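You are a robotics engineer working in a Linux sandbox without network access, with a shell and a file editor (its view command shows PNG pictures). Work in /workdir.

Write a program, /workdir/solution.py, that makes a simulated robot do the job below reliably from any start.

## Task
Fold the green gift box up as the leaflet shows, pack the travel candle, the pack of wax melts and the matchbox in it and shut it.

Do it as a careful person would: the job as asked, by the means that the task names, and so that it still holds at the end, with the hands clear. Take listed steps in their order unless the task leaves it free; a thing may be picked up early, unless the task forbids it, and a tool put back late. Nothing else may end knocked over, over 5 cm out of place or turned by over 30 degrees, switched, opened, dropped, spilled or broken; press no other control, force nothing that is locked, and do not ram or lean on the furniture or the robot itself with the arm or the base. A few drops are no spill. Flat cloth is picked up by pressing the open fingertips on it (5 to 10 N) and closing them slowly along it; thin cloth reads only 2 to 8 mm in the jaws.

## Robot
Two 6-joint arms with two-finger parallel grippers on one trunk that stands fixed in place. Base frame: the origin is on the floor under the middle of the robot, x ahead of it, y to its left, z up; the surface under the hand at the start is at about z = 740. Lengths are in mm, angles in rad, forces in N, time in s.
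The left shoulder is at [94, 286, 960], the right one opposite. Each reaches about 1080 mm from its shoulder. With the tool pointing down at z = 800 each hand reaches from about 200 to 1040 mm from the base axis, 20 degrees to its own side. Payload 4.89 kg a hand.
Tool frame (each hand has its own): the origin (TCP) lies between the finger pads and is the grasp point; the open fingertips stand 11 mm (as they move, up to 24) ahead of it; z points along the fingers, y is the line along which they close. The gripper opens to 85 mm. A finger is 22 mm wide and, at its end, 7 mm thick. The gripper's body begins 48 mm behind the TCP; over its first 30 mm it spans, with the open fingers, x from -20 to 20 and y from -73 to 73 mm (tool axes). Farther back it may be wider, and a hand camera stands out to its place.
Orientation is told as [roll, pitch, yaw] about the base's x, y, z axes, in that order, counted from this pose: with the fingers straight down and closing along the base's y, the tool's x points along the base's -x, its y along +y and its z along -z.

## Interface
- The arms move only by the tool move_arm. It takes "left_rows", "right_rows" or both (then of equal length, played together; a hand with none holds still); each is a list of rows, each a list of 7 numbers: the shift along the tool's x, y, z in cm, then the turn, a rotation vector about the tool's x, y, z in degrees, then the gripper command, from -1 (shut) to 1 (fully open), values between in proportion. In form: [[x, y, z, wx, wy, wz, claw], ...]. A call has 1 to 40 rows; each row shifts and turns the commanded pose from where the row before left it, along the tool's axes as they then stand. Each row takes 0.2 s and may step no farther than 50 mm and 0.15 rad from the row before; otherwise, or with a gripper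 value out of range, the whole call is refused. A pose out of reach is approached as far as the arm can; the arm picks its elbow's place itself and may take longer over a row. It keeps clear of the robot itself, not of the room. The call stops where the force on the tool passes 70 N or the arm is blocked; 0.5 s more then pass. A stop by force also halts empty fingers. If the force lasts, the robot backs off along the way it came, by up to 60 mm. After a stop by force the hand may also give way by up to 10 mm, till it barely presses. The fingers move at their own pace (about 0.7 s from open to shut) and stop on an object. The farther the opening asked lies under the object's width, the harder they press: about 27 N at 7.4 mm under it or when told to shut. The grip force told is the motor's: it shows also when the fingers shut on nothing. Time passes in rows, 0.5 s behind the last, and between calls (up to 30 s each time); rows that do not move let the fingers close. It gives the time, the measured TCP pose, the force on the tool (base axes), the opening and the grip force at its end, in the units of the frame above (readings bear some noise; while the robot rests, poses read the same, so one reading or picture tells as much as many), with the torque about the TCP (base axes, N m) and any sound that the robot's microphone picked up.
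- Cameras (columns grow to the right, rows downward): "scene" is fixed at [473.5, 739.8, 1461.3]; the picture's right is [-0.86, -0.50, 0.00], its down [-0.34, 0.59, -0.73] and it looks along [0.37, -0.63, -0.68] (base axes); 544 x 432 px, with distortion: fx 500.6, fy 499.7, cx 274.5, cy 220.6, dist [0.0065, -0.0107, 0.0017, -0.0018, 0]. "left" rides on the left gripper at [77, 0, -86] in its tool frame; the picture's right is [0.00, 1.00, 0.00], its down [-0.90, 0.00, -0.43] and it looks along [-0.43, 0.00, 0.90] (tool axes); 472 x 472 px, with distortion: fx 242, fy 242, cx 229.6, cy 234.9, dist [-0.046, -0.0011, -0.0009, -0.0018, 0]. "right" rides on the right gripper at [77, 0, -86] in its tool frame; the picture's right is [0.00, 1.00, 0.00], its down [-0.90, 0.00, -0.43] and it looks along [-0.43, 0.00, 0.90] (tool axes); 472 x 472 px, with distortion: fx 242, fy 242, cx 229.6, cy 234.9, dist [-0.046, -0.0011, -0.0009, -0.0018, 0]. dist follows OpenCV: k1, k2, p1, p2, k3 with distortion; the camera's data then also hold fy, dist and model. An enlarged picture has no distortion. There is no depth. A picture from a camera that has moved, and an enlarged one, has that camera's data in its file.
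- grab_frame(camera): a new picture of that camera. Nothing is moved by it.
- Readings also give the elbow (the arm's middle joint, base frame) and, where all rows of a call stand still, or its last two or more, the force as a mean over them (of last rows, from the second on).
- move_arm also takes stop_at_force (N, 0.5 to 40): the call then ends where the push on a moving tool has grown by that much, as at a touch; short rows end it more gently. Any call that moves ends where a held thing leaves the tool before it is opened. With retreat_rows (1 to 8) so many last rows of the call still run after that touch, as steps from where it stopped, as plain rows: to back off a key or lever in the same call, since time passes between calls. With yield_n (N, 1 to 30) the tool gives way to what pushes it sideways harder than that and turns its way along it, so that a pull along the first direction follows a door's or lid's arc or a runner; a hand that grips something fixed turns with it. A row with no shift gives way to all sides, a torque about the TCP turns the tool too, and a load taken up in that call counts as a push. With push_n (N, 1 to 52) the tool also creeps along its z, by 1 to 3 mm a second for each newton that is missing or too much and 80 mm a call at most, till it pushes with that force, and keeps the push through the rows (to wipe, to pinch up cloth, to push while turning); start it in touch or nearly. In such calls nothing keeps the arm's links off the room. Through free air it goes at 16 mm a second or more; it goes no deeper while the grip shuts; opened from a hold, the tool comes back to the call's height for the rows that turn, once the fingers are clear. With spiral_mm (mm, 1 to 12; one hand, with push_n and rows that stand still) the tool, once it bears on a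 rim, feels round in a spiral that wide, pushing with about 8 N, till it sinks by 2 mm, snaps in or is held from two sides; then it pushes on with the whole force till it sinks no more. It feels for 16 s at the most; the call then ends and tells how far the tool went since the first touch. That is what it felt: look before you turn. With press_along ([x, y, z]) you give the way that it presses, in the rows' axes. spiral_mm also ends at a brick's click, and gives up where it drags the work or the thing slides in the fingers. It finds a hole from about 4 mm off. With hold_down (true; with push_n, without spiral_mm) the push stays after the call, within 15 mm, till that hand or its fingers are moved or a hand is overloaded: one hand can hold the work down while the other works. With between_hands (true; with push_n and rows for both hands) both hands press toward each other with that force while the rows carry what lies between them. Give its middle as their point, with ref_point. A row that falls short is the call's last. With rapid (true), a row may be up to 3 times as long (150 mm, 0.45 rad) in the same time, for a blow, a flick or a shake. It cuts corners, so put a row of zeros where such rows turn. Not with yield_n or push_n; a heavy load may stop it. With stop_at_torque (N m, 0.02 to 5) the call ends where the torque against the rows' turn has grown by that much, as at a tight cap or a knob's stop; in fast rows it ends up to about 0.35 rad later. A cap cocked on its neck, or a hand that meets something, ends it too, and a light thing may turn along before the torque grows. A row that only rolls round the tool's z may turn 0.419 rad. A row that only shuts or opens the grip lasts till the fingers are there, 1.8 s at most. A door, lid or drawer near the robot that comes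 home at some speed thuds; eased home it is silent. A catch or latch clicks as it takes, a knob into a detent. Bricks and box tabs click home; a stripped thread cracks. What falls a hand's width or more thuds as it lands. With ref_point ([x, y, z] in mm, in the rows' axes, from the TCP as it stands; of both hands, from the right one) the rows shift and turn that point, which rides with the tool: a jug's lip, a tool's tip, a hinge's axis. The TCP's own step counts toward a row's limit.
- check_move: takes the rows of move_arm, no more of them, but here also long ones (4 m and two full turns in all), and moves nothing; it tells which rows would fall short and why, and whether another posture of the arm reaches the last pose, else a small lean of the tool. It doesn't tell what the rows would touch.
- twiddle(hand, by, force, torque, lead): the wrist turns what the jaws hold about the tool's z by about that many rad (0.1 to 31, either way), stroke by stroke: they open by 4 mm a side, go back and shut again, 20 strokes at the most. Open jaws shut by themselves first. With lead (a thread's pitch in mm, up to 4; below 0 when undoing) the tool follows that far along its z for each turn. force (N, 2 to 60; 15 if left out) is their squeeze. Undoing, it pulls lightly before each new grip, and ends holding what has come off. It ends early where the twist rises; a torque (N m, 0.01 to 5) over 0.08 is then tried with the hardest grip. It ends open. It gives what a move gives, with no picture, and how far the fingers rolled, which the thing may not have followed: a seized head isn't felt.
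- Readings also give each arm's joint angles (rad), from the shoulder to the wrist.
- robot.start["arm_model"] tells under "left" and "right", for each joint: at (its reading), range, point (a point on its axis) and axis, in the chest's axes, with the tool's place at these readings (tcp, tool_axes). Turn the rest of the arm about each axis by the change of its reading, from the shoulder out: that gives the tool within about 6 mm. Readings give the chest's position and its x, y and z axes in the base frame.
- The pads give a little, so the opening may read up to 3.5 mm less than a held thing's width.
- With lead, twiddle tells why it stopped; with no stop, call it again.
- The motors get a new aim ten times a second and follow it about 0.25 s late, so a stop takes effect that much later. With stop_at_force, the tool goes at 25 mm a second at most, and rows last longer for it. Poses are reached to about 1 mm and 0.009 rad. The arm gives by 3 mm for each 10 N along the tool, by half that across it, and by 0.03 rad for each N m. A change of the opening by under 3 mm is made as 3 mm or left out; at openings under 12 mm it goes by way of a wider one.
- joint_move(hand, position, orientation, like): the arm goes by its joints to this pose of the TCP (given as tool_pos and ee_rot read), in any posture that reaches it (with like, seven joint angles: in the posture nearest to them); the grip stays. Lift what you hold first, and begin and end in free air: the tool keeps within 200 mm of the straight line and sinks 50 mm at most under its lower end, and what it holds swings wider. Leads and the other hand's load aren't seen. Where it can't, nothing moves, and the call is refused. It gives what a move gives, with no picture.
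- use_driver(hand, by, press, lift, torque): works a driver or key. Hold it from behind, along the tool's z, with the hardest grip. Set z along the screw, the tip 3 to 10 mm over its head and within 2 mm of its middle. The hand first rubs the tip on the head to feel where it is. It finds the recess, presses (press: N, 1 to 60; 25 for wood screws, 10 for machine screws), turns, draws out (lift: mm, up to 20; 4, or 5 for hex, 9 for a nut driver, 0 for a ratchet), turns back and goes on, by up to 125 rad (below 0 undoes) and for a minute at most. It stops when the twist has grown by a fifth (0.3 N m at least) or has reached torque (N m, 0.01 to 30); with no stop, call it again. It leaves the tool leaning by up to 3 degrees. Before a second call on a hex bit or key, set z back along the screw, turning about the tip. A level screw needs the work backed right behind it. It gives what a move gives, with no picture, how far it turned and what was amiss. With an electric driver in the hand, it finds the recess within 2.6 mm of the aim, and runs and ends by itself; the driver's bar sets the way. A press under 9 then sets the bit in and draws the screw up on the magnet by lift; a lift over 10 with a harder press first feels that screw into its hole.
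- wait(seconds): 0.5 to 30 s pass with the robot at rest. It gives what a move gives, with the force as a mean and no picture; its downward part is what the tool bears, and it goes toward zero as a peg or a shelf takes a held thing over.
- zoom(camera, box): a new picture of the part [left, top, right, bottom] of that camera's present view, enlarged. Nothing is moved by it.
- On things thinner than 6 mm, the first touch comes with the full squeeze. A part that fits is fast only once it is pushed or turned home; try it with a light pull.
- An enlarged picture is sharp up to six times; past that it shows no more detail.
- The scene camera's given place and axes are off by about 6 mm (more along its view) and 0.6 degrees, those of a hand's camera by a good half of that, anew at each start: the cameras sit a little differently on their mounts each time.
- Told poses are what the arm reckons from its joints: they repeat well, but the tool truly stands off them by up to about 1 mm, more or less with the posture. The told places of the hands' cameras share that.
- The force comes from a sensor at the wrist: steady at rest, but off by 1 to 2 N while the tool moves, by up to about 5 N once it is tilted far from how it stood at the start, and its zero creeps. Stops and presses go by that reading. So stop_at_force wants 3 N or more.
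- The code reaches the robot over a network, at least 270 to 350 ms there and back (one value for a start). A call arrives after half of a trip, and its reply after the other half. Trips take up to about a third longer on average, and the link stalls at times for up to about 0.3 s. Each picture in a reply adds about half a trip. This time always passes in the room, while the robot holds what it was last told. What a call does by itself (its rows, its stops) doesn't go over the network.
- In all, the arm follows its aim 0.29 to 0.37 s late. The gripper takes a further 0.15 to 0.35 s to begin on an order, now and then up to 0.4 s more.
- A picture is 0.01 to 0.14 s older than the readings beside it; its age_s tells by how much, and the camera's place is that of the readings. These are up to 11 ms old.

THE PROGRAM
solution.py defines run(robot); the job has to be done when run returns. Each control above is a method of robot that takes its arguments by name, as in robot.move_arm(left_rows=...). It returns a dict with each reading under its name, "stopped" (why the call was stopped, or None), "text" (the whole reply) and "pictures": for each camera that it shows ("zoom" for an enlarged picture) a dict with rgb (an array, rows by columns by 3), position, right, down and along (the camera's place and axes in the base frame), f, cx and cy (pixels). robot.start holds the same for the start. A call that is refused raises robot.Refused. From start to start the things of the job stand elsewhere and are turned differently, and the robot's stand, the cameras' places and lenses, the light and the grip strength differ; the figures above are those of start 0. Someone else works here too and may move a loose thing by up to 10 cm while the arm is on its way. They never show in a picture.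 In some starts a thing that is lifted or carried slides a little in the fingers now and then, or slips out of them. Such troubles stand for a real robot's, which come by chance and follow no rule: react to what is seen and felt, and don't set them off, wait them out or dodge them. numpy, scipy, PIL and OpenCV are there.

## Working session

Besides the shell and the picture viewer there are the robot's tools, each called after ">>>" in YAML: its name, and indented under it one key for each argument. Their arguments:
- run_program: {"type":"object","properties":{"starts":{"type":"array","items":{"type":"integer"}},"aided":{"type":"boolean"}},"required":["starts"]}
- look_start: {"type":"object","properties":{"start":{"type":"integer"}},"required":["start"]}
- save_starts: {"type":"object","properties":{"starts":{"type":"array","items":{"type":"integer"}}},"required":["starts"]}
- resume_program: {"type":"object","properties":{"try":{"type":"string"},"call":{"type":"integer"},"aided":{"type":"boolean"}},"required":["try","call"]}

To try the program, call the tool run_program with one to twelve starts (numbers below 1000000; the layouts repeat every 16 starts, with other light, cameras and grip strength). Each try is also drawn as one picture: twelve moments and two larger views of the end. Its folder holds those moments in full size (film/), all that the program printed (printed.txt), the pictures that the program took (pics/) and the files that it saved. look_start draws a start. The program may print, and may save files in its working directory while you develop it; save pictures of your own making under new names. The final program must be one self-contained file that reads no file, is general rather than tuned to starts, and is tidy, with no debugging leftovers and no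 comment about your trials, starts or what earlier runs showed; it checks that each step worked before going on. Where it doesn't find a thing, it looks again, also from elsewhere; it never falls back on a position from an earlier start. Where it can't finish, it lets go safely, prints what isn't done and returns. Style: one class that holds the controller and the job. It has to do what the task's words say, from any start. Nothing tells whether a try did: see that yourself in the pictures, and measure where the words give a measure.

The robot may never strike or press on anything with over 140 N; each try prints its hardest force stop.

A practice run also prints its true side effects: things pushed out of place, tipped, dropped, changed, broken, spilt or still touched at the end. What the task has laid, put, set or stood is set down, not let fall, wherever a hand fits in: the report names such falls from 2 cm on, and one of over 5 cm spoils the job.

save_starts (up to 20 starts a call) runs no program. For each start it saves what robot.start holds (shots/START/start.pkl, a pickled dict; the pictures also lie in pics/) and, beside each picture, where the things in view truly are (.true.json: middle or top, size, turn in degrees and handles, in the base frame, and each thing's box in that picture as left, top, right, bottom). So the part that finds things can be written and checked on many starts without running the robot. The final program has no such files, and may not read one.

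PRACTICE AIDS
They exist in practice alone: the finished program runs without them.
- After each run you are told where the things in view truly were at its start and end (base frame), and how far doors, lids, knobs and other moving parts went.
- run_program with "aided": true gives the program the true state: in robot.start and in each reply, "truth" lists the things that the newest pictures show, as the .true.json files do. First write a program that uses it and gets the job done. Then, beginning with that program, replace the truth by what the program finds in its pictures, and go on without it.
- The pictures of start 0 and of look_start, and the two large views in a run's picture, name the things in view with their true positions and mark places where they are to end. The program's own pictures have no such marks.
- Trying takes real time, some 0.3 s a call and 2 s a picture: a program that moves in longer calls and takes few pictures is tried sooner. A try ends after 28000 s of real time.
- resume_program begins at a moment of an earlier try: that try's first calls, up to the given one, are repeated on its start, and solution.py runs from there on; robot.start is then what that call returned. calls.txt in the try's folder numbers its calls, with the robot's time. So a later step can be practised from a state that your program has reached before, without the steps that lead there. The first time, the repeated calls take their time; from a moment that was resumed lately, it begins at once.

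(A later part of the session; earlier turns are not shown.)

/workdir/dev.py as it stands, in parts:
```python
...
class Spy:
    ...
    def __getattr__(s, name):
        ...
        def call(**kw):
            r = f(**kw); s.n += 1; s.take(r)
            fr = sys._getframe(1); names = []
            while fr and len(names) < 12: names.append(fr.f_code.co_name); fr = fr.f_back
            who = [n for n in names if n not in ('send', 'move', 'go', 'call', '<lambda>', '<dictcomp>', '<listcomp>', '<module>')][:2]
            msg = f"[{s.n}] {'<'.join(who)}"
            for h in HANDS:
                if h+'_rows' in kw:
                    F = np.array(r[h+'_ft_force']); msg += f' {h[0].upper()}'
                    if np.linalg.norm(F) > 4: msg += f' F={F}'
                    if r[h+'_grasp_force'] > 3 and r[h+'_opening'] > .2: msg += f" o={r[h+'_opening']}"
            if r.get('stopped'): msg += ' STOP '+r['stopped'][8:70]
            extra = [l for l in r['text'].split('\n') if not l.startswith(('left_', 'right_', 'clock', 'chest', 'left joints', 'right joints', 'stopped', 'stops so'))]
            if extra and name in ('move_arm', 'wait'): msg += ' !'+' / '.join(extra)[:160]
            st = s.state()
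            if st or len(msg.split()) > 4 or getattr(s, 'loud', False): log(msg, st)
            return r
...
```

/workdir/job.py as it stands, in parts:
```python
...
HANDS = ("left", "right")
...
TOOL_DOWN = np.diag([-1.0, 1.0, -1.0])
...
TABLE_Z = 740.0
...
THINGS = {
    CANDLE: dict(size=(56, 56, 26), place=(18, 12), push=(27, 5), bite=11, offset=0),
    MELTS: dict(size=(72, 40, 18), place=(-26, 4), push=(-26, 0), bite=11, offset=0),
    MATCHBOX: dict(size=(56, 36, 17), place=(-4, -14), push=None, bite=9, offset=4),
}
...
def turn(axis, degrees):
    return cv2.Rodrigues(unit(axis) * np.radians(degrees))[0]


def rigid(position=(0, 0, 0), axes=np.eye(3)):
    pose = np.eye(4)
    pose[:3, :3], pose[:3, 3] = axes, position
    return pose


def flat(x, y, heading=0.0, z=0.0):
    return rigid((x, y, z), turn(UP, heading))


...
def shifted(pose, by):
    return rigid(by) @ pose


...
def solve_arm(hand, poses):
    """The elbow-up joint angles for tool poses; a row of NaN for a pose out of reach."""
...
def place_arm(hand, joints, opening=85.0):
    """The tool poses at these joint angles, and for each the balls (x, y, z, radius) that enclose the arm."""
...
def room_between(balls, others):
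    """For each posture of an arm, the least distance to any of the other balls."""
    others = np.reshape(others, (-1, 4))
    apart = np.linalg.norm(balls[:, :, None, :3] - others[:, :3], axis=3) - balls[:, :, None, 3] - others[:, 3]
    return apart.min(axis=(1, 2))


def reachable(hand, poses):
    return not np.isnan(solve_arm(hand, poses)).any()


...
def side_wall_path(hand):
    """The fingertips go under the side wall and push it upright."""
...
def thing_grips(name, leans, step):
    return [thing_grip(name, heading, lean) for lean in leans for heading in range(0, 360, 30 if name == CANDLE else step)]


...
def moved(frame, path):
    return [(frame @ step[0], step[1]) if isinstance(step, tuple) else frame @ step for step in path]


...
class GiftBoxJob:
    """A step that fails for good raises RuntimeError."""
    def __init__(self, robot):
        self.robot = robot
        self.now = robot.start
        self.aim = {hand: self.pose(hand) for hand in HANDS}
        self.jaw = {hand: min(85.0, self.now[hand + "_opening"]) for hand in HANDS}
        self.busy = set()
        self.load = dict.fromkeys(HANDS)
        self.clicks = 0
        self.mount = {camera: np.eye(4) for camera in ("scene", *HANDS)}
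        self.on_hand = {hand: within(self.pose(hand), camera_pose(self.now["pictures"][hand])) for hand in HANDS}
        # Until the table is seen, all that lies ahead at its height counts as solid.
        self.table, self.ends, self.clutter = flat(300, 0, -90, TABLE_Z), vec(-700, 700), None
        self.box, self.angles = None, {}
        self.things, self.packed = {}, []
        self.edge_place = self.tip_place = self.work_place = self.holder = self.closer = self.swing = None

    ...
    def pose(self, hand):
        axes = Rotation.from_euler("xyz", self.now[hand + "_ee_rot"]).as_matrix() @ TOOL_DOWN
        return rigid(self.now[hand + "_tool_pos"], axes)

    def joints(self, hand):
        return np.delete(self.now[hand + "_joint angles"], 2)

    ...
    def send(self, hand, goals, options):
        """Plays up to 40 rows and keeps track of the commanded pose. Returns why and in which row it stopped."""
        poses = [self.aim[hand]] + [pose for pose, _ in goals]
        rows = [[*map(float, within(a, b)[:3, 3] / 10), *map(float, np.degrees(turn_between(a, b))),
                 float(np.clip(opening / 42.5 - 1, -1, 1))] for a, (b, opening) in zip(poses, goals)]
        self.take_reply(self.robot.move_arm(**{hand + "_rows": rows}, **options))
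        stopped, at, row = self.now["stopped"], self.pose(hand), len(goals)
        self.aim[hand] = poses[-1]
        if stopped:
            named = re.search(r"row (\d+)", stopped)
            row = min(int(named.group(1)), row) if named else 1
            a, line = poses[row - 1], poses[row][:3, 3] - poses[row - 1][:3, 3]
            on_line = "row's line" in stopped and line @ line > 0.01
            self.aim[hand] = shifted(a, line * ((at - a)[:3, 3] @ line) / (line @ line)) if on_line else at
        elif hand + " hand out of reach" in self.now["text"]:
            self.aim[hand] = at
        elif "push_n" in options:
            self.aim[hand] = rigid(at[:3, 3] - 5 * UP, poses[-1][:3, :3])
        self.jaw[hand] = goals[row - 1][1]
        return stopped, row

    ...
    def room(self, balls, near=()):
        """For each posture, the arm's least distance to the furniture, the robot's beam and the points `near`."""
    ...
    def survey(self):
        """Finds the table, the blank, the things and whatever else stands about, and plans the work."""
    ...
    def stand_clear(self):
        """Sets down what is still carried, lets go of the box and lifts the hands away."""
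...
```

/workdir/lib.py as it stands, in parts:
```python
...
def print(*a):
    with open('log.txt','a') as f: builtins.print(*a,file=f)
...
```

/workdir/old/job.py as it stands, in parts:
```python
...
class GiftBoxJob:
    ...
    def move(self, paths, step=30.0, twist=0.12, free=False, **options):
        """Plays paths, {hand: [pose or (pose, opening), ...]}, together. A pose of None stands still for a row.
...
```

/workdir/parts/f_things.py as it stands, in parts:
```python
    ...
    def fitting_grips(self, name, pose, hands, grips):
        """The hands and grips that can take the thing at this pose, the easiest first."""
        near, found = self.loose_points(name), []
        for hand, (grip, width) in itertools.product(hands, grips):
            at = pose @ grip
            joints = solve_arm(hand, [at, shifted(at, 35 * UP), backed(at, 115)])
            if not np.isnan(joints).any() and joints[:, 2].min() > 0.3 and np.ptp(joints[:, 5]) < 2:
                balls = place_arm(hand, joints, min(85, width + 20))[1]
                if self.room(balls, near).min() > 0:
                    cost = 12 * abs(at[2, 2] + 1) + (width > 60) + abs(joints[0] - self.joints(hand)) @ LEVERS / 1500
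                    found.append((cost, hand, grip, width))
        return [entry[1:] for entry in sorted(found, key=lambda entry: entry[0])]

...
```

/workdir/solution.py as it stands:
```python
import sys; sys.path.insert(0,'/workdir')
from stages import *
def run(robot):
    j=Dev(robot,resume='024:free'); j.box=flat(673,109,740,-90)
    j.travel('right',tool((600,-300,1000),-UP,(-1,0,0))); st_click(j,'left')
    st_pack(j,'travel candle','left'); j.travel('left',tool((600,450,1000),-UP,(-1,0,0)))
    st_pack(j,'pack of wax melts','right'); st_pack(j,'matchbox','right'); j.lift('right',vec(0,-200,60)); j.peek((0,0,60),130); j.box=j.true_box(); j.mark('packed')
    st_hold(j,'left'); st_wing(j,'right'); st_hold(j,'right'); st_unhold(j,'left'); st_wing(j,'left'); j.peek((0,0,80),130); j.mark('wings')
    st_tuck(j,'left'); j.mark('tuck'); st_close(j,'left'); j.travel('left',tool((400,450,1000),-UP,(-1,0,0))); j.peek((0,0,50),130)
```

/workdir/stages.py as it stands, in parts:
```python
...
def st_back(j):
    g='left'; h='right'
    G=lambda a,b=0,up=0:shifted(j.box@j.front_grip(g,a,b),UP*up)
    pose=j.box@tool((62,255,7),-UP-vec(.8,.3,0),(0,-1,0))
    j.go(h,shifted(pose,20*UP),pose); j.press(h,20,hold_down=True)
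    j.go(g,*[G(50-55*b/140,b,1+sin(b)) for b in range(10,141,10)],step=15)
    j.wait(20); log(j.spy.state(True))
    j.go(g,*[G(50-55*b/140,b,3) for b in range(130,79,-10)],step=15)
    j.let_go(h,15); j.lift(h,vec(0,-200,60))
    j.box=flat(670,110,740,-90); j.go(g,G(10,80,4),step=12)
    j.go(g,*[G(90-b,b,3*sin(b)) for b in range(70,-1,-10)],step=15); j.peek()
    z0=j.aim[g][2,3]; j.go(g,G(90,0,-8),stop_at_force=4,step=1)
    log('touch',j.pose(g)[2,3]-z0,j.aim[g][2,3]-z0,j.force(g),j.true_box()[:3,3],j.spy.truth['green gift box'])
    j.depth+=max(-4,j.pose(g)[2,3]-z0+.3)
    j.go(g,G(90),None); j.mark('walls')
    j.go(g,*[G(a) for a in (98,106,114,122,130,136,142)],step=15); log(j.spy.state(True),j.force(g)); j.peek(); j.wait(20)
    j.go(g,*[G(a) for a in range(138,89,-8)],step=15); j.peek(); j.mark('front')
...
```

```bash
        """Sees where a thing lies: by the hand's camera as it stands, else from higher up, else from all round."""
        before = self.things[name]
        if self.spot_things([name], [self.close_up(hand, before[:3, 3], 130)], before):
            return
        if self.spot_things([name], [self.look(hand, before[:3, 3], 230, UP, 380)], before):
            return
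        if not any(self.spot_things([name], [view, self.view("scene")]) for view in self.roam()):
            raise RuntimeError(f"the {name} is not to be seen")

    def take(self, name, hand, grip, width):
        """Picks a thing up, unless it turns out to lie elsewhere. Returns whether it is held."""
        before = self.things[name]
        self.travel(hand, backed(before @ grip, 115), min(85, width + 20))
        above = self.aim[hand]
        self.find_thing(name, hand)
        at = self.things[name] @ grip
        if gap(at, before @ grip) > 25 or gap(above, self.aim[hand]) > 1 or not reachable(hand, [at, backed(at, 45)]) \
                or np.linalg.norm(turn_between(at, above)) > 0.3:
            return False
        self.go(hand, backed(at, 45), backed(at, 28))
        if self.go(hand, at, step=5, stop_at_force=7):
            self.set_jaw(hand, width - 3.5)
            if self.now[hand + "_grasp_force"] > 5 and self.now[hand + "_opening"] < width + 3:
                self.load[hand] = name
                self.busy.add(hand)
                if self.go(hand, shifted(at, 35 * UP), step=12):
                    return True
        self.let_go(hand, min(85, width + 20))
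        return False

    def let_go(self, hand, opening):
        self.load[hand] = None
        self.withdraw(hand, 25, 30, opening)

    def set_down(self, hand, pose):
        """Lowers the load till it stands, at about this pose of the hand. Returns whether it was still held."""
        if not self.go(hand, shifted(pose, 9 * UP), step=10):
            return False
        self.go(hand, shifted(pose, -2 * UP), step=1.5, stop_at_force=3)
        if self.aim[hand][2, 3] < pose[2, 3]:
            self.go(hand, pose)
        return self.now[hand + "_grasp_force"] > 5

    def put_aside(self, name, ground):
        """Moves a thing to the nearest free spot off `ground` from which it can be packed later."""
        packers, height = self.packers(self.work_place), THINGS[name]["size"][2]
        spots = grid(np.arange(self.ends[0] + 80, self.ends[1] - 80, 25), np.arange(70, 600, 25), height / 2).reshape(-1, 3)
        spots = carry(self.table, spots[self.clutter.query(spots[:, :2])[0] > 110])
        spots = spots[ground.query(spots[:, :2])[0] > 80]

        def choose():
            free, now = spots, self.things[name]
            for other, pose in self.things.items():
                free = free[np.linalg.norm(free - pose[:3, 3], axis=1) > 115 * (other != name)]
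            ways = self.fitting_grips(name, now, set(HANDS) - self.busy, thing_grips(name, (0, -15, -28, -40), 90))[:8]
            for packable in (True, False):
                for spot in free[np.argsort(np.linalg.norm(free - now[:3, 3], axis=1))]:
                    for (hand, *grip), change in itertools.product(ways, (0, 35, -35, 75, -75)):
                        goal = rigid(spot, now[:3, :3] @ turn(UP, change))
                        if self.fitting_grips(name, goal, [hand], [grip]) and (
                                not packable or self.fitting_grips(name, goal, packers, thing_grips(name, (10,), 180))):
                            return goal, hand, *grip
            raise RuntimeError(f"the {name} cannot be moved to a free spot")

        for _ in range(7):
            goal, hand, grip, width = choose()
            if self.take(name, hand, grip, width):
                arrived = self.travel(hand, shifted(goal @ grip, 35 * UP)) and self.set_down(hand, goal @ grip)
                self.things[name] = rigid((*(self.pose(hand) @ np.linalg.inv(grip))[:2, 3], goal[2, 3]), goal[:3, :3])
                self.let_go(hand, min(85, width + 20))
                if arrived:
                    return
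                self.find_thing(name, hand)
        raise RuntimeError(f"the {name} cannot be picked up")

    def pack_things(self):
        for name in THINGS:
            for _ in range(8):
                if self.pack(name):
                    self.packed.append(name)
                    break
            else:
                raise RuntimeError(f"the {name} does not get into the box")

    def pack(self, name):
        """Tries to put a thing into the box. Returns whether it lies in its place."""
        thing = THINGS[name]
        ways = self.fitting_grips(name, self.things[name], self.packers(self.box), thing_grips(name, (10,), 180))
        if not ways:
            if self.lies_inside(name):
                return True
            self.put_aside(name, cKDTree(carry(self.box, card_points(self.angles) * 1.6)[:, :2]))
            return False
        hand, grip, width = ways[0]
        if not self.take(name, hand, grip, width):
            return False
        path = moved(self.box, packing_path(name))
        arrived = self.travel(hand, path[0], then=path) and self.go(hand, path[1], step=15) and self.set_down(hand, path[-1])
        self.things[name] = rigid((*(self.pose(hand) @ np.linalg.inv(grip))[:2, 3], self.things[name][2, 3]),
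                                  (self.pose(hand) @ np.linalg.inv(grip))[:3, :3])
        self.load[hand] = None
        self.set_jaw(hand, width + (7 if thing["push"] else 4))
        if arrived and thing["push"]:
            self.go(hand, *moved(self.box, pushing_path(name)), step=6, twist=0.08)
            self.go(hand, shifted(self.aim[hand], -5 * np.sign(thing["push"][0]) * self.box[:3, 0]))
        self.withdraw(hand, 85)
        self.things[name] = flat(*self.things[name][:2, 3], heading_of(self.things[name]), self.things[name][2, 3])
        views = self.locate_box((hand, (0, -0.3, 1)), creases=("back", "lid"))
        if not self.spot_things([name], views, self.box):
            self.find_thing(name, hand)
        aim = np.add(thing["place"], thing["push"] or 0)
        return self.lies_inside(name) and np.linalg.norm(within(self.box, self.things[name])[:2, 3] - aim) < 14

    def lies_inside(self, name):
        return (abs(within(self.box, self.things[name])[:2, 3]) < (HALF_X - 20, HALF_Y - 15)).all()
E
python3 - <<'E'
p='/workdir/parts/b_paths.py'; s=open(p).read()
s=s.replace('''    return [tool((x - side * (width / 2 + 3.5 * (tilt == 0)) + dx * share, y + dy * share,
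                  CARD + height - thing["bite"] + 2 * share),
                 lean @ (side * sin(tilt) * X - cos(tilt) * UP), lean @ -Y, width + 7, -side * X)''','''    return [tool((x - side * (width / 2 + 3.5 * (tilt == 0)) + dx * share, y + dy * share,
                  CARD + height - thing["bite"] + 2 * share),
                 lean @ (side * sin(tilt) * X - cos(tilt) * UP), lean @ -Y, width + 7, -side * X)''')
open(p,'w').write(s)
E
cat > parts/g_fold.py <<'E'

    # ------------------------------------------------------------------ folding

    def steer(self, hand, grip, path):
        """A path of the box's frame in the base frame, for a hand that now holds the box as `grip` means it to."""
        return [self.box @ pose @ within(self.box @ grip, self.aim[hand]) for pose in path]

    def holds(self, hand, low=0.7, high=3.5):
        return low < self.now[hand + "_opening"] < high

    def grip_card(self, hand, grip, opening=30.0, back=55.0, low=0.7, high=3.5):
        """Takes hold of a panel; the shut jaws must read between `low` and `high`."""
        self.travel(hand, backed(self.box @ grip, back), opening, then=[self.box @ grip])
        if self.go(hand, self.box @ grip, step=5, stop_at_force=8):
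            self.set_jaw(hand, 0)
            if self.holds(hand, low, high):
                self.busy.add(hand)
                return True
        self.withdraw(hand, back, opening=opening)
        return False

    def hold(self, hand, grip, **options):
        """Takes hold of the standing box, looking for it anew after a miss."""
        for _ in range(3):
            if self.grip_card(hand, grip, **options):
                return
            self.locate_box((hand, (0.5 * SIDE[hand], -0.4, 1)), creases=("back", "lid"))
        raise RuntimeError(f"the {hand} hand does not get hold of the box")

    def pin(self, hand, pose, newtons):
        """Comes down on the card with shut fingertips and keeps it pressed."""
        self.travel(hand, shifted(self.box @ pose, 30 * UP), 0, then=[self.box @ pose])
        self.go(hand, self.box @ pose)
        self.press(hand, newtons, hold_down=True)
        self.busy.add(hand)

    def drag(self, goal, slack):
        """Slides the blank under two open fingertips, stroke by stroke, till it is within `slack` (x, y, heading) of
        the goal. The fingertips slip a little, so each stroke is made longer by what the last one fell short."""
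        middle, fingers, gains = flat(0, BALANCE_Y), tool((0, 0, 6), -UP, Y, 85), vec(0.85, 0.7)
        for _ in range(12):
            start = self.box @ middle
            error = within(goal @ middle, start)
            if (abs(vec(*error[:2, 3], heading_of(error))) < slack).all():
                return
            share = min(1, 150 / (gap(start, goal @ middle) + 1), 80 / (abs(heading_of(error)) + 1))
            shift, angle = (goal @ middle - start)[:3, 3] * share / gains[0], -heading_of(error) * share / gains[1]
            strokes = []
            for hand, heading in itertools.product(HANDS, range(0, 360, 20)):
                path = [shifted(start @ flat(0, 0, heading + angle * s) @ fingers, shift * s) for s in np.linspace(0, 1, 7)]
                tips = carry(within(self.table, path[-1]), [(0, 45, 0), (0, -45, 0)])
                if tips[:, 1].min() > 20 and self.ease(np.eye(4), [{hand: np.array([backed(path[0], 40), *path])}]) > 10:
                    strokes.append((abs(solve_arm(hand, path[0])[0] - self.joints(hand)) @ LEVERS, hand, path))
            if not strokes:
                raise RuntimeError("the blank is out of reach")
            _, hand, path = min(strokes, key=lambda stroke: stroke[0])
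            self.travel(hand, backed(path[0], 40), 85, then=path)
            self.go(hand, path[0])
            self.press(hand, 8)
            self.press(hand, 8, *(shifted(pose, (self.aim[hand] - path[0])[2, 3] * UP) for pose in path[1:]), step=10, twist=0.07)
            self.withdraw(hand, 45)
            self.box = shifted(start @ flat(0, 0, angle * gains[1]), shift * gains[0]) @ np.linalg.inv(middle)
            self.locate_box((hand, UP))
            asked = vec(np.linalg.norm(shift), abs(angle))
            done = vec(gap(start, self.box @ middle), abs(heading_of(within(start, self.box))))
            gains = np.where(asked > (40, 20), np.clip(done / (asked + 1e-6), 0.45, 1), gains)
        raise RuntimeError("the blank cannot be slid to its place")

    def take_blank(self):
        """Slides the blank till its front wall overhangs the table's edge, and takes hold of that wall."""
        holder, helper = self.holder, OTHER[self.holder]
        for attempt in range(4):
            self.clear_ground()
            *turning, edge = self.drag_stops()
            for stop in turning:
                self.drag(stop, (35, 35, 15))
            self.drag(edge, (20, 7, 3.5))
            if attempt == 0:
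                # The flat blank, seen from several sides, shows how the cameras truly sit on their mounts.
                self.locate_box(*((hand, way, camera) for hand in HANDS for way, camera in (
                    ((0.4 * SIDE[hand], 0, 1), X), ((0.8 * SIDE[hand], -0.6, 1), -Y), ((0, -0.2, 1), -X))),
                    creases=("front",), cameras=("scene", *HANDS))
            self.pin(helper, table_pin(helper, "floor"), 12)
            self.locate_box((holder, (0.6 * SIDE[holder], -0.5, 1)), creases=("front",))
            error = within(edge, self.box)
            held = abs(error[1, 3]) < 12 and abs(error[0, 3]) < 35 and self.grip_card(holder, front_grip(holder, 30), 70, 45)
            self.withdraw(helper, 0, 30)
            if held:
                self.go(holder, *moved(self.box, [front_grip(holder, 40), shifted(front_grip(holder, 50), UP)]))
                self.angles["front"] = 50
                return
        raise RuntimeError("the front wall cannot be gripped")

    def slide_to(self, place, grip, shapes):
        """The holder takes the box to another place. The other arm first clears the ground that the card will sweep;
        `shapes` are the card's points as it will stand."""
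        holder = self.holder
        stops = [blend(self.box, place, share) for share in np.linspace(0, 1, 6)]
        path = [stop @ within(self.box, self.aim[holder]) for stop in stops]
        card = np.vstack([carry(stop, shapes[::4]) for stop in stops[::2] + [place]])
        arm = place_arm(holder, solve_arm(holder, path + moved(place, grip)))[1].reshape(-1, 4)
        self.make_way(OTHER[holder], np.vstack([arm[~np.isnan(arm[:, 0])], np.c_[card, np.full(len(card), 15)]]))
        self.go(holder, *path[1:], step=12, twist=0.06)
        self.box = place

    def raise_walls(self):
        """Folds the back and the front wall far beyond upright, so that they spring back to about upright."""
        holder, helper = self.holder, OTHER[self.holder]
        self.slide_to(self.tip_place, tipping_path(holder), card_points(self.angles))
        self.locate_box((helper, (0.6 * SIDE[helper], 0.2, 1)))
        self.pin(helper, table_pin(helper, "tuck"), 20)
        path = self.steer(holder, tipping_path(holder)[0], tipping_path(holder))
        lowering = [shifted(front_grip(holder, 90 - tipped, tipped), (1 + 3 * sin(tipped)) * UP) for tipped in range(80, -1, -10)]
        grip = within(self.box @ tipping_path(holder)[0], self.aim[holder])
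        self.go(holder, *path, step=15)
        self.wait(20)
        self.go(holder, *path[:7:-1], self.box @ lowering[0] @ grip, step=15)
        self.withdraw(helper, 0, 30)
        lying, shapes = self.box, []
        for tipped in (0, 40, 80):
            self.box, self.angles = lying @ hinge((0, HALF_Y, 0), -X, tipped), {"front": 90 - tipped, "back": 66 + tipped / 6}
            shapes.append(carry(within(lying, self.box), card_points(self.angles)))
        self.make_way(helper, np.c_[carry(lying, np.vstack(shapes)[::4]), np.full(len(np.vstack(shapes)[::4]), 25)])
        self.box = lying
        self.slide_to(self.work_place, lowering, np.vstack(shapes))
        self.go(holder, *(self.box @ pose @ grip for pose in lowering), step=15)
        standing = self.aim[holder]
        self.go(holder, shifted(standing, -9 * UP), step=1, stop_at_force=4)
        self.go(holder, shifted(standing, max(-6, self.pose(holder)[2, 3] - standing[2, 3] + 0.3) * UP), None)
        if not self.holds(holder):
            raise RuntimeError("the blank has slipped from the hand")
        self.angles = {"front": 90, "back": 66}
        self.locate_box((helper, (0.9 * SIDE[helper], -0.2, 1)), (helper, (0.5 * SIDE[helper], 0.4, 1)), creases=("back", "lid"))
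        if self.angles["back"] < 45:
            raise RuntimeError("the back wall does not stay up")
        path = self.steer(holder, front_grip(holder), [front_grip(holder, angle) for angle in np.linspace(90, 142, 8)])
        self.make_way(helper, place_arm(holder, solve_arm(holder, path))[1])
        self.go(holder, *path, step=15)
        self.wait(20)
        self.go(holder, *path[::-1], step=15)

    def sweep(self, hand, path, back, away, seconds):
        """Folds a flap along the path with shut fingertips, lets the crease set, and backs off."""
        path = moved(self.box, path)
        self.travel(hand, path[0], 0, then=path)
        self.go(hand, *path[1:], step=12)
        self.wait(seconds)
        self.go(hand, *path[:-back:-1], step=15)
        self.go(hand, shifted(self.aim[hand], self.box[:3, :3] @ away))
        self.settle(hand)

    def fold_ears(self):
        for hand in (OTHER[self.holder], self.holder):
            if hand in self.busy:
                self.hold(OTHER[hand], front_grip(OTHER[hand]))
                self.withdraw(hand, opening=30)
            ears = [f"{hand} {wall} ear" for wall in ("back", "front")]
            for attempt in range(4):
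                flat_ears = [ear for ear in ears if self.angles.get(ear, 0) < 55]
                if not flat_ears:
                    break
                if attempt == 3:
                    raise RuntimeError(f"the {flat_ears[0]} does not stay in")
                for ear in flat_ears:
                    self.sweep(hand, ear_path(hand, ear.split()[1]), 8, (SIDE[hand] * 40, 0, 55), 12)
                    self.angles[ear] = 90
                self.locate_box((hand, (0.7 * SIDE[hand], -0.2, 1)), creases=("back", "lid", hand + " wing", *ears))

    def raise_side_wall(self, hand, grip, swing):
        """The other hand, which holds the box by `grip`, tilts it till this hand can get under the side wall."""
        holder, side, outer = OTHER[hand], SIDE[hand], hand + " outer"
        motions = tilting_motions(hand, swing)
        for _ in range(3):
            path = self.steer(holder, grip, [grip] + [motion @ grip for motion in motions[1:]])
            card = np.vstack([carry(self.box @ motion, card_points(self.angles)[::4]) for motion in motions])
            self.make_way(hand, np.vstack([place_arm(holder, solve_arm(holder, path))[1].reshape(-1, 4),
                                           np.c_[card, np.full(len(card), 15)]]))
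            self.go(holder, *path[1:], step=15)
            self.wait(8)
            self.go(holder, *path[::-1], step=15)
            self.angles[outer] = 25
            self.locate_box((hand, (0.9 * side, -0.7, 0.8)), creases=(outer, "back", "lid"))
            if self.angles[outer] > 15:
                break
        else:
            raise RuntimeError(f"the {outer} wall does not come off the table")
        path, (ready, opening) = moved(self.box, side_wall_path(hand)), moved(self.box, rolling_path(hand))[0]
        self.travel(hand, shifted(path[0], 25 * UP), 0, then=path)
        self.go(hand, *path, step=12)
        self.wait(8)
        self.go(hand, path[-2], shifted(path[-3], 15 * side * self.box[:3, 0]), ready, step=15)
        self.set_jaw(hand, opening)
        self.angles[outer] = 50
        self.busy.add(hand)

    def roll_inner_wall(self, hand):
        """Rolls the inner wall over the ears, and pinches it against the outer wall, where its tabs catch."""
        path = moved(self.box, rolling_path(hand))
        for first, last in ((1, 7), (7, 11), (11, 12), (12, 13), (13, 14), (14, 15)):
            self.go(hand, *path[first:last], None, None, step=8, twist=0.07)
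        self.set_jaw(hand, 0)
        if not self.holds(hand, 3, 9):
            raise RuntimeError(f"the {hand} inner wall has not rolled over")
        self.angles.update({f"{hand} {panel}": 90 for panel in ("outer", "rim", "inner", "front ear", "back ear")}, front=90, back=90)

    def fold_side_walls(self):
        first, second = self.holder, OTHER[self.holder]
        self.raise_side_wall(first, front_grip(second), self.swing)
        # While the first inner wall rolls over, the back wall must stand upright for its ear to fit under it.
        self.withdraw(second, opening=30)
        self.angles["front"] = 85
        for _ in range(3):
            self.locate_box((second, (SIDE[second], 0, 0.9)), creases=("back", "lid", "front", first + " outer"))
            if self.grip_card(second, ear_grip(second, self.angles["back"]), 34, 50):
                break
        else:
            raise RuntimeError("the back wall cannot be held")
        path = [ear_grip(second, angle) for angle in np.linspace(self.angles["back"], 88, 6)]
        self.go(second, *moved(self.box, path), None, None, step=8)
        self.roll_inner_wall(first)
        self.withdraw(first, 45, opening=26)
        self.hold(first, wall_grip(first), low=3, high=9)
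        self.withdraw(second, 50, opening=30)
        self.raise_side_wall(second, wall_grip(first), 0)
        self.roll_inner_wall(second)
        for hand in (second, first):
            self.withdraw(hand, opening=26)
        self.locate_box((second, (0.6 * SIDE[second], -0.5, 1)), creases=("back", "lid", "left rim", "right rim"))
        for hand in (second, first):
            self.lock_wall(hand)

    def lock_wall(self, hand):
        """Presses the rim until the inner wall's tabs click into the floor."""
        for along, newtons in ((0, 12), (25, 15), (-25, 15)):
            rim, clicks = self.box @ shifted(rim_press(hand, 10), along * Y), self.clicks
            self.travel(hand, shifted(rim, 25 * UP), 0, then=[rim])
            self.go(hand, shifted(rim, 4 * UP))
            self.press(hand, newtons, *[None] * 6)
            height = self.pose(hand)[2, 3] - rim[2, 3]
            self.withdraw(hand, 0, 35)
            if self.clicks > clicks:
                return
        if abs(height) > 4:
            raise RuntimeError(f"the {hand} side wall does not lock")

    # ------------------------------------------------------------------ shutting

    def fold_wings(self):
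        for hand in (OTHER[self.closer], self.closer):
            wing, side = hand + " wing", SIDE[hand]
            self.hold(OTHER[hand], backed(wall_grip(OTHER[hand]), 12), low=3, high=9)
            if hand in self.busy:
                self.withdraw(hand, opening=24)
            for seconds in (10, 20, 30):
                self.sweep(hand, wing_path(hand), 8, (side * 60, -50, 50), seconds)
                self.angles[wing] = 90
                self.locate_box((hand, (0.35 * side, -0.5, 1)), creases=(wing, "lid", "tuck"))
                if self.angles[wing] > 85:
                    break
            if self.angles[wing] < 78:
                raise RuntimeError(f"the lid's {wing} does not stay folded")

    def fold_tuck(self):
        hand = self.closer
        for seconds in (8, 20, 30):
            fork = self.box @ tuck_fork(hand, self.angles.get("lid", 0), self.angles.get("tuck", 0))
            self.travel(hand, backed(fork, 50), 50, then=moved(self.box, tuck_path(hand)))
            self.go(hand, fork)
            self.set_jaw(hand, 4.5)
            self.go(hand, *moved(self.box, tuck_path(hand)[1:]), step=12, twist=0.08)
            self.wait(seconds)
            self.go(hand, *(self.box @ tuck_fork(hand, *angles) for angles in ((-25, 80), (-5, 62), (12, 55))), step=12, twist=0.08)
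            self.withdraw(hand, 50, opening=25)
            self.angles.update(lid=0, tuck=55)
            self.locate_box((hand, (SIDE[hand], -0.2, 0.7)), creases=("lid", "tuck"))
            if self.angles["tuck"] > 40:
                return
        raise RuntimeError("the tuck flap does not stay folded")

    def shut_lid(self):
        hand, holder = self.closer, OTHER[self.closer]
        self.withdraw(holder, opening=24)
        rim = self.box @ rim_press(holder, 25)
        self.travel(holder, shifted(rim, 35 * UP), 0, then=[rim])
        self.go(holder, shifted(rim, 5 * UP))
        self.go(holder, shifted(rim, -5 * UP), step=2, stop_at_force=4)
        self.press(holder, 18, hold_down=True)
        self.busy.add(holder)
        self.sweep(hand, lid_path(hand), 8, (0, 0, 45), 5)
        self.angles["lid"] = 50
        for _ in range(3):
            self.locate_box((hand, (SIDE[hand], -0.2, 0.7)), creases=("lid", "tuck"))
            if self.angles["lid"] > 86:
                break
            path = moved(self.box, tucking_path(hand))
            (knee, opening), = moved(self.box, [knee_pinch(hand, self.angles["lid"], self.angles["tuck"])])
            self.travel(hand, backed(knee, 45), opening, then=path)
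            self.go(hand, knee, step=6)
            for step in path[1:5]:
                self.go(hand, step, None, None, step=4, twist=0.04)
            self.go(hand, *path[5:], step=5, twist=0.06)
            self.press(hand, 8, *[None] * 8)
            self.withdraw(hand, 0, 60)
            self.angles.update(lid=90, tuck=90)
        self.withdraw(holder, 30, 30)
        self.wait(5)
        self.locate_box((hand, (SIDE[hand], -0.4, 0.6)), creases=("lid",))
        if self.angles["lid"] < 85:
            raise RuntimeError("the lid does not stay shut")
E
cat > parts/z_run.py <<'E'

    # ------------------------------------------------------------------ the job

    def steps(self):
        return [("find the blank and the things", self.survey), ("take up the blank", self.take_blank),
                ("raise the front and back walls", self.raise_walls), ("fold the ears in", self.fold_ears),
                ("raise the side walls and roll the inner walls in", self.fold_side_walls),
                ("pack the things", self.pack_things), ("fold the lid's wings", self.fold_wings),
                ("fold the tuck flap", self.fold_tuck), ("shut the lid", self.shut_lid)]

    def stand_clear(self):
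        """Sets down what is still carried, lets go of the box and lifts the hands away."""
        for hand in HANDS:
            try:
                if self.load[hand]:
                    self.go(hand, shifted(self.aim[hand], (TABLE_Z - self.aim[hand][2, 3]) * UP), step=4, stop_at_force=4)
                    self.let_go(hand, min(85, self.jaw[hand] + 12))
                elif hand in self.busy or self.aim[hand][2, 3] < TABLE_Z + 100:
                    self.withdraw(hand, 50, 15, max(self.jaw[hand], 26))
            except (RuntimeError, self.robot.Refused) as trouble:
                print(f"The {hand} hand is not clear: {trouble}.")

    def run(self):
        steps = self.steps()
        try:
            while steps:
                steps[0][1]()
                steps.pop(0)
            print("The box is folded, packed and shut.")
        except (RuntimeError, self.robot.Refused) as trouble:
            print(f"Stopped, as {trouble}. Not done: {'; '.join(what for what, _ in steps)}.")
        self.stand_clear()


def run(robot):
    GiftBoxJob(robot).run()
E
./build; python3 -c "import job"; wc job.py
```

```text
 1659 10623 88760 job.py
```

```bash
cd /workdir && wc parts/*; grep -n "    def " parts/d_see.py parts/c_move.py | awk '{print $3}' | cut -d'(' -f1 | sort | uniq -d
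```

```text
  306  1765 12117 parts/a_head.py
  221  1594 11109 parts/b_paths.py
  209  1359 11956 parts/c_move.py
  320  2351 19569 parts/d_see.py
   61   459  3769 parts/e_plan.py
  197  1164 11154 parts/f_things.py
  309  1765 17381 parts/g_fold.py
   36   166  1705 parts/z_run.py
 1659 10623 88760 total
unpack
```

```bash
cd /workdir && df -h . | tail -1; cp fake.py old/fake.py; cat > fake.py <<'E'
"""kinematic dry run without vision:  python3 fake.py starts..."""
import sys, os, pickle, json, time, traceback
from job import *
np.set_printoptions(precision=1, suppress=True, linewidth=200)
def where(skip=('call', 'send', 'go', '<module>', 'move_arm', 'follow','where')):
    fr = sys._getframe(1); names = []
    while fr: names.append(f'{fr.f_code.co_name}:{fr.f_lineno}'); fr = fr.f_back
    return [n for n in names if n.split(':')[0] not in skip][:4]
class Fake:
    class Refused(Exception): pass
    def __init__(s, n):
        s.start = pickle.load(open(f'/workdir/shots/{n}/start.pkl', 'rb')); s.T = {}
        for c in ('scene', 'left', 'right'):
            for t in json.load(open(f'/workdir/shots/{n}/pics/000_{c}.true.json'))['things']: s.T[t['name']] = t
        k = GiftBoxJob(s); s.cmd = {h: k.pose(h) for h in HANDS}; s.q = {h: k.joints(h) for h in HANDS}; s.op = dict(k.jaw); s.n = s.t = s.pics = 0
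    def reply(s, text=''):
        s.n += 1; s.t += .9
        r = dict(s.start, stopped=None, text=text)
        for h in HANDS:
            r[h+'_tool_pos'] = s.cmd[h][:3, 3].tolist(); r[h+'_ee_rot'] = Rotation.from_matrix(s.cmd[h][:3, :3]@TOOL_DOWN).as_euler('xyz').tolist()
            r[h+'_joint angles'] = np.insert(s.q[h], 2, 0).tolist(); r[h+'_opening'] = s.op[h]; r[h+'_grasp_force'] = 20
        return r
    def move_arm(s, **kw):
        rows = {h: kw[h+'_rows'] for h in HANDS if h+'_rows' in kw}; bad = {}; j = s.job
        for i in range(len(next(iter(rows.values())))):
            s.t += .2
            for h, R in rows.items():
                r = np.array(R[i]); assert np.linalg.norm(r[:3]) <= 5.0 and np.linalg.norm(r[3:6]) <= 8.59, r
                s.cmd[h] = s.cmd[h]@rigid(r[:3]*10, Rotation.from_rotvec(np.radians(r[3:6])).as_matrix()); s.op[h] = (r[6]+1)*42.5
                q = solve_arm(h, s.cmd[h])[0]
                if np.isnan(q).any(): bad.setdefault(h+' unreachable', (i, s.cmd[h][:3, 3].round(), s.q[h].round(2))); continue
                if np.abs(q-s.q[h]).max() > .6: bad.setdefault(h+' jump', (i, s.q[h].round(1), q.round(1)))
                s.q[h] = q
            B = {h: place_arm(h, s.q[h], s.op[h])[1] for h in HANDS}
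            for h in rows:
                c = j.room(B[h][:, :30])[0]
                if c < min(3, bad.get(h+' room', (9,))[0]): bad[h+' room'] = (round(c), i)
                for name, p in j.things.items():
                    if name not in j.packed and name != j.load[h] and name != getattr(j, 'taking', None):
                        c = room_between(B[h], np.r_[p[:3, 3], 28])[0]
                        if c < min(0, bad.get(h+name, (9,))[0]): bad[h+name] = (round(c), i)
            d = min(room_between(B['left'][:, :34], B['right'][:, :30])[0], room_between(B['left'][:, :30], B['right'][:, :34])[0])
            if d < min(0, bad.get('arms', (99,))[0]): bad['arms'] = (round(d), i)
        if bad: print('  ', s.n+1, where(), bad)
        r = s.reply('heard: click' if 'push_n' in kw else '')
        if 'push_n' in kw:
            for h in rows: s.cmd[h][2, 3] -= 5
        return r
    def wait(s, seconds): s.t += seconds; return s.reply()
    def grab_frame(s, camera): s.pics += 1; return dict(s.reply(), pictures=s.start['pictures'])
    def zoom(s, camera, box): s.pics += 1; return dict(s.reply(), pictures={'zoom': s.start['pictures'][camera]})
class Dry(GiftBoxJob):
    def __init__(s, r):
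        super().__init__(r); r.job = s; s.v0 = [GiftBoxJob.view(s, c, p) for c, p in r.start['pictures'].items()]; s.done = set()
    def view(s, c, p=None): return s.v0[0]
    def once(s, k): return k not in s.done and not s.done.add(k)
    def find_table(s, v): return GiftBoxJob.find_table(s, s.v0) if s.once('t') else True
    def find_blank(s, v): t = s.robot.T['green gift box']; return flat(*t['centre'][:2], t['yaw'], TABLE_Z)
    def find_edge(s, v): return True
    def find_clutter(s, v):
        m = s.ends[1]-600; s.clutter = cKDTree([(m+x, y) for x in range(-220, 221, 10) for y in range(450, 640, 10)]+[(m-520, 560), (m+520, 560)])
    def spot_things(s, names, views, near=None):
        for n in names:
            t = s.robot.T[n]; s.things.setdefault(n, flat(*t['centre'][:2], t['yaw'], TABLE_Z+THINGS[n]['size'][2]/2))
            if near is s.box and near is not None: s.things[n] = s.box@flat(*np.add(THINGS[n]['place'], THINGS[n]['push'] or 0), -90, 12)
        return True
    def search_box(s, v, c): return s.box, s.angles
    def fit_box(s, v, box, angles, c, cams):
        if len(v) < 2: print('   no view', where())
        return box, dict(angles), 1
    def holds(s, *a): return True
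    def take(s, name, hand, *a):
        s.taking = name; r = super().take(name, hand, *a); print(f'   take {name.split()[-1]} {hand} lean {np.degrees(np.arccos(-a[0][2,2])):.0f} w{a[1]}', r) if V else 0; return r
    def steps(s):
        def wrapped(what, f):
            def g():
                t = time.time(); f(); V and print(f'  {what}: call {s.robot.n} t={s.robot.t:.0f} cpu {time.time()-t:.0f}')
            return what, g
        return [wrapped(*x) for x in super().steps()]
V = '-v' in sys.argv
if __name__ == '__main__':
    for n in [int(a) for a in sys.argv[1:] if a != '-v']:
        f = Fake(n); j = Dry(f); t = time.time(); print('==', n)
        try:
            for what, step in j.steps(): step()
            j.stand_clear()
        except Exception as e: print('   FAIL', repr(e), [f'{x.name}:{x.lineno}' for x in traceback.extract_tb(e.__traceback__)][-5:])
        print('   end', j.holder, j.closer, f.n, 'calls', f.pics, 'pics', round(f.t), 's; cpu', round(time.time()-t))
E
python3 fake.py -v 0
```

```text
/dev/vda        252G  1.7G   80G   3% /
== 0
  find the blank and the things: call 6 t=10 cpu 1
   take melts right lean 0 w40 True
   take matchbox left lean 40 w36 True
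  take up the blank: call 73 t=152 cpu 2
  raise the front and back walls: call 98 t=259 cpu 1
  fold the ears in: call 129 t=379 cpu 1
   137 ['travel:701', 'raise_side_wall:1502', 'fold_side_walls:1522', 'g:77'] {'right room': (-1, 7)}
   138 ['raise_side_wall:1503', 'fold_side_walls:1522', 'g:77'] {'right room': (-1, 0)}
  raise the side walls and roll the inner walls in: call 199 t=563 cpu 1
   take candle left lean 10 w56 True
   take melts right lean 10 w40 True
   take matchbox right lean 10 w36 True
  pack the things: call 253 t=675 cpu 1
  fold the lid's wings: call 277 t=758 cpu 1
  fold the tuck flap: call 288 t=790 cpu 0
  shut the lid: call 319 t=869 cpu 0
   end right left 319 calls 56 pics 869 s; cpu 9
```

```bash
cd /workdir && python3 - <<'E'
p='parts/f_things.py'; s=open(p).read()
s=s.replace('''        """The hands and grips that can take the thing at this pose, the easiest first."""''','''        """Cost, hand, grip and opening of the ways to take the thing at this pose, the cheapest first."""''')
s=s.replace("return [entry[1:] for entry in sorted(found, key=lambda entry: entry[0])]","return sorted(found, key=lambda way: way[0])")
s=s.replace("hand, grip, width = ways[0]","_, hand, grip, width = ways[0]")
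s=s.replace('''            for packable in (True, False):
                for spot in free[np.argsort(np.linalg.norm(free - now[:3, 3], axis=1))]:
                    for (hand, *grip), change in itertools.product(ways, (0, 35, -35, 75, -75)):
                        goal = rigid(spot, now[:3, :3] @ turn(UP, change))
                        if self.fitting_grips(name, goal, [hand], [grip]) and (
                                not packable or self.fitting_grips(name, goal, packers, thing_grips(name, (10,), 180))):
                            return goal, hand, *grip
''','''            moves = sorted(itertools.product(ways, free, (0, 35, -35, 75, -75)),
                           key=lambda move: move[0][0] + np.linalg.norm(move[1] - now[:3, 3]) / 150 + abs(move[2]) / 200)
            for packable in (True, False):
                for (_, hand, *grip), spot, change in moves:
                    goal = rigid(spot, now[:3, :3] @ turn(UP, change))
                    if reachable(hand, goal @ grip[0]) and self.fitting_grips(name, goal, [hand], [grip]) and (
                            not packable or self.fitting_grips(name, goal, packers, thing_grips(name, (10,), 180))):
                        return goal, hand, *grip
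''')
open(p,'w').write(s)
E
./build; sed -i "s/if c < min(3, bad.get(h+' room'/if c < min(-2, bad.get(h+' room'/; s/, r) if V else 0; return r/, r, end='' if r else '\\\\n'); return r/" fake.py; (python3 fake.py 0 1 2 3 4 5 6 7 > /tmp/o1 & python3 fake.py 8 9 10 11 12 13 14 15 > /tmp/o2; wait); cat /tmp/o1 /tmp/o2 | cut -c1-330
```

```text
== 0
   take melts right lean 0 w40 True   take matchbox left lean 28 w56 True   take candle left lean 10 w56 True   take melts right lean 10 w40 True   take matchbox right lean 10 w36 True   end right left 318 calls 56 pics 864 s; cpu 8
== 1
   take melts right lean 15 w40 True   132 ['travel:701', 'raise_side_wall:1503', 'fold_side_walls:1523', 'g:77'] {'right room': (-3, 7)}
   133 ['raise_side_wall:1504', 'fold_side_walls:1523', 'g:77'] {'right room': (-3, 0)}
   take candle left lean 10 w56 True   take melts right lean 10 w40 True   take matchbox right lean 15 w56 True   take matchbox right lean 10 w36 True   end right left 326 calls 58 pics 895 s; cpu 8
== 2
   take candle left lean 10 w56 True   take melts right lean 0 w40 True   take melts left lean 10 w40 True   take matchbox right lean 0 w36 True   take matchbox left lean 10 w36 True   end left left 311 calls 54 pics 843 s; cpu 8
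== 3
   take candle left lean 10 w56 True   take melts right lean 28 w72 True   take melts left lean 10 w40 True   take matchbox right lean 0 w56 True   take matchbox left lean 10 w36 True   end left left 335 calls 60 pics 912 s; cpu 9
== 4
   take candle left lean 0 w56 True   take matchbox right lean 0 w56 True   137 ['travel:701', 'raise_side_wall:1503', 'fold_side_walls:1523', 'g:77'] {'right room': (-8, 7)}
   138 ['raise_side_wall:1504', 'fold_side_walls:1523', 'g:77'] {'right room': (-8, 0)}
   take candle left lean 10 w56 True   take melts right lean 10 w40 True   take matchbox right lean 10 w36 True   end right left 319 calls 56 pics 860 s; cpu 8
== 5
   take melts right lean 0 w40 True   take matchbox right lean 0 w56 True   136 ['travel:701', 'raise_side_wall:1503', 'fold_side_walls:1523', 'g:77'] {'right room': (-32, 7)}
   137 ['raise_side_wall:1504', 'fold_side_walls:1523', 'g:77'] {'right room': (-32, 0)}
   take candle left lean 10 w56 True   take melts right lean 10 w40 True   take matchbox right lean 10 w36 True   end right left 318 calls 56 pics 857 s; cpu 8
== 6
   3 ['travel:701', 'look:787', 'roam:1051', 'survey:1123'] {'right room': (-124, 0)}
   take candle left lean 10 w56 True   take melts right lean 40 w40 True   take melts left lean 10 w40 True   take matchbox right lean 15 w56 True   take matchbox left lean 10 w36 True   end left left 309 calls 54 pics 854 s; cpu 9
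== 7
   take candle left lean 0 w56 True   take matchbox right lean 0 w36 True   take candle left lean 10 w56 True   take melts right lean 15 w40 True   take melts right lean 10 w40 True   take matchbox right lean 10 w36 True   end right left 331 calls 57 pics 880 s; cpu 8
== 8
   take melts right lean 0 w40 True   take matchbox right lean 0 w36 True   take candle left lean 28 w56 True   take candle left lean 10 w56 True   take melts right lean 10 w40 True   take matchbox right lean 10 w36 True   end right left 322 calls 55 pics 871 s; cpu 10
== 9
   take melts right lean 0 w40 True   take candle left lean 10 w56 True   take melts right lean 10 w40 True   take matchbox right lean 10 w36 True   end left left 314 calls 57 pics 870 s; cpu 8
== 10
   take melts right lean 0 w40 True   take matchbox right lean 0 w56 True   take candle left lean 10 w56 True   take melts right lean 10 w40 True   take matchbox right lean 10 w36 True   end right left 310 calls 54 pics 841 s; cpu 7
== 11
   take melts right lean 0 w40 True   take matchbox right lean 15 w56 True   take candle left lean 10 w56 True   take melts right lean 10 w40 True   take matchbox right lean 10 w36 True   end right left 323 calls 56 pics 870 s; cpu 8
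== 12
   take matchbox right lean 0 w36 True   115 ['travel:701', 'raise_side_wall:1503', 'fold_side_walls:1523', 'g:77'] {'right room': (-7, 7)}
   116 ['raise_side_wall:1504', 'fold_side_walls:1523', 'g:77'] {'right room': (-7, 0)}
   take candle left lean 10 w56 True   take melts right lean 10 w40 True   take matchbox right lean 10 w36 True   end right left 297 calls 53 pics 822 s; cpu 8
== 13
   take candle right lean 0 w56 True   take matchbox right lean 0 w56 True   take candle right lean 10 w56 True   228 ['pack:1304', 'pack_things:1279', 'g:77'] {'arms': (-52, 9)}
   229 ['pack:1305', 'pack_things:1279', 'g:77'] {'arms': (-56, 0)}
   230 ['withdraw:621', 'pack:1306', 'pack_things:1279', 'g:77'] {'arms': (-75, 2)}
   231 ['make_way:735', 'travel:697', 'look:787', 'locate_box:984'] {'arms': (-56, 0)}
   take melts right lean 10 w40 True   take matchbox right lean 10 w36 True   end right right 334 calls 60 pics 906 s; cpu 12
== 14
   take melts right lean 0 w40 True   take matchbox right lean 0 w36 True   take candle right lean 28 w56 True   take candle right lean 10 w56 True   take melts right lean 10 w40 True   take matchbox right lean 10 w36 True   end right right 338 calls 59 pics 913 s; cpu 12
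== 15
   take melts right lean 0 w40 True   take matchbox right lean 0 w56 True   take candle left lean 10 w56 True   take melts right lean 10 w40 True   take matchbox right lean 10 w36 True   end right left 327 calls 58 pics 880 s; cpu 8
```

```bash
cd /workdir && cat > /tmp/p8.py <<'E'
import sys; sys.path.insert(0,'/workdir')
from fake import *
f=Fake(5); j=Dry(f); j.survey(); np.set_printoptions(precision=2)
P=moved(j.work_place,side_wall_path('right')); P=[shifted(P[0],25*UP)]+P
q=solve_arm('right',P); B=place_arm('right',q,0)[1]
print(q[:3]); print(j.room(B[:,:30])); 
print([ (k,round(j.room(B[:1,:k+1])[0])) for k in range(0,32,2)]); print(B[0,17:24].round())
E
python3 /tmp/p8.py
```

```text
[[-0.14  0.7   1.8   2.35  0.74 -0.21]
 [-0.14  0.75  1.8   2.4   0.74 -0.21]
 [-0.04  0.78  1.78  2.51  0.73 -0.06]]
[-31.9  -31.9   28.75  43.19  75.11  95.26  72.72  73.47  76.95]
[(0, 495), (2, 471), (4, 471), (6, 471), (8, 471), (10, 471), (12, 407), (14, 308), (16, 221), (18, 208), (20, 185), (22, 179), (24, -32), (26, -32), (28, -32), (30, -32)]
[[ 563. -497.  970.   45.]
 [ 570. -450.  970.   45.]
 [ 576. -404.  970.   45.]
 [ 582. -357.  970.   45.]
 [ 563. -354.  973.   45.]
 [ 622. -362.  964.   45.]
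 [ 680. -370.  955.   45.]]
```

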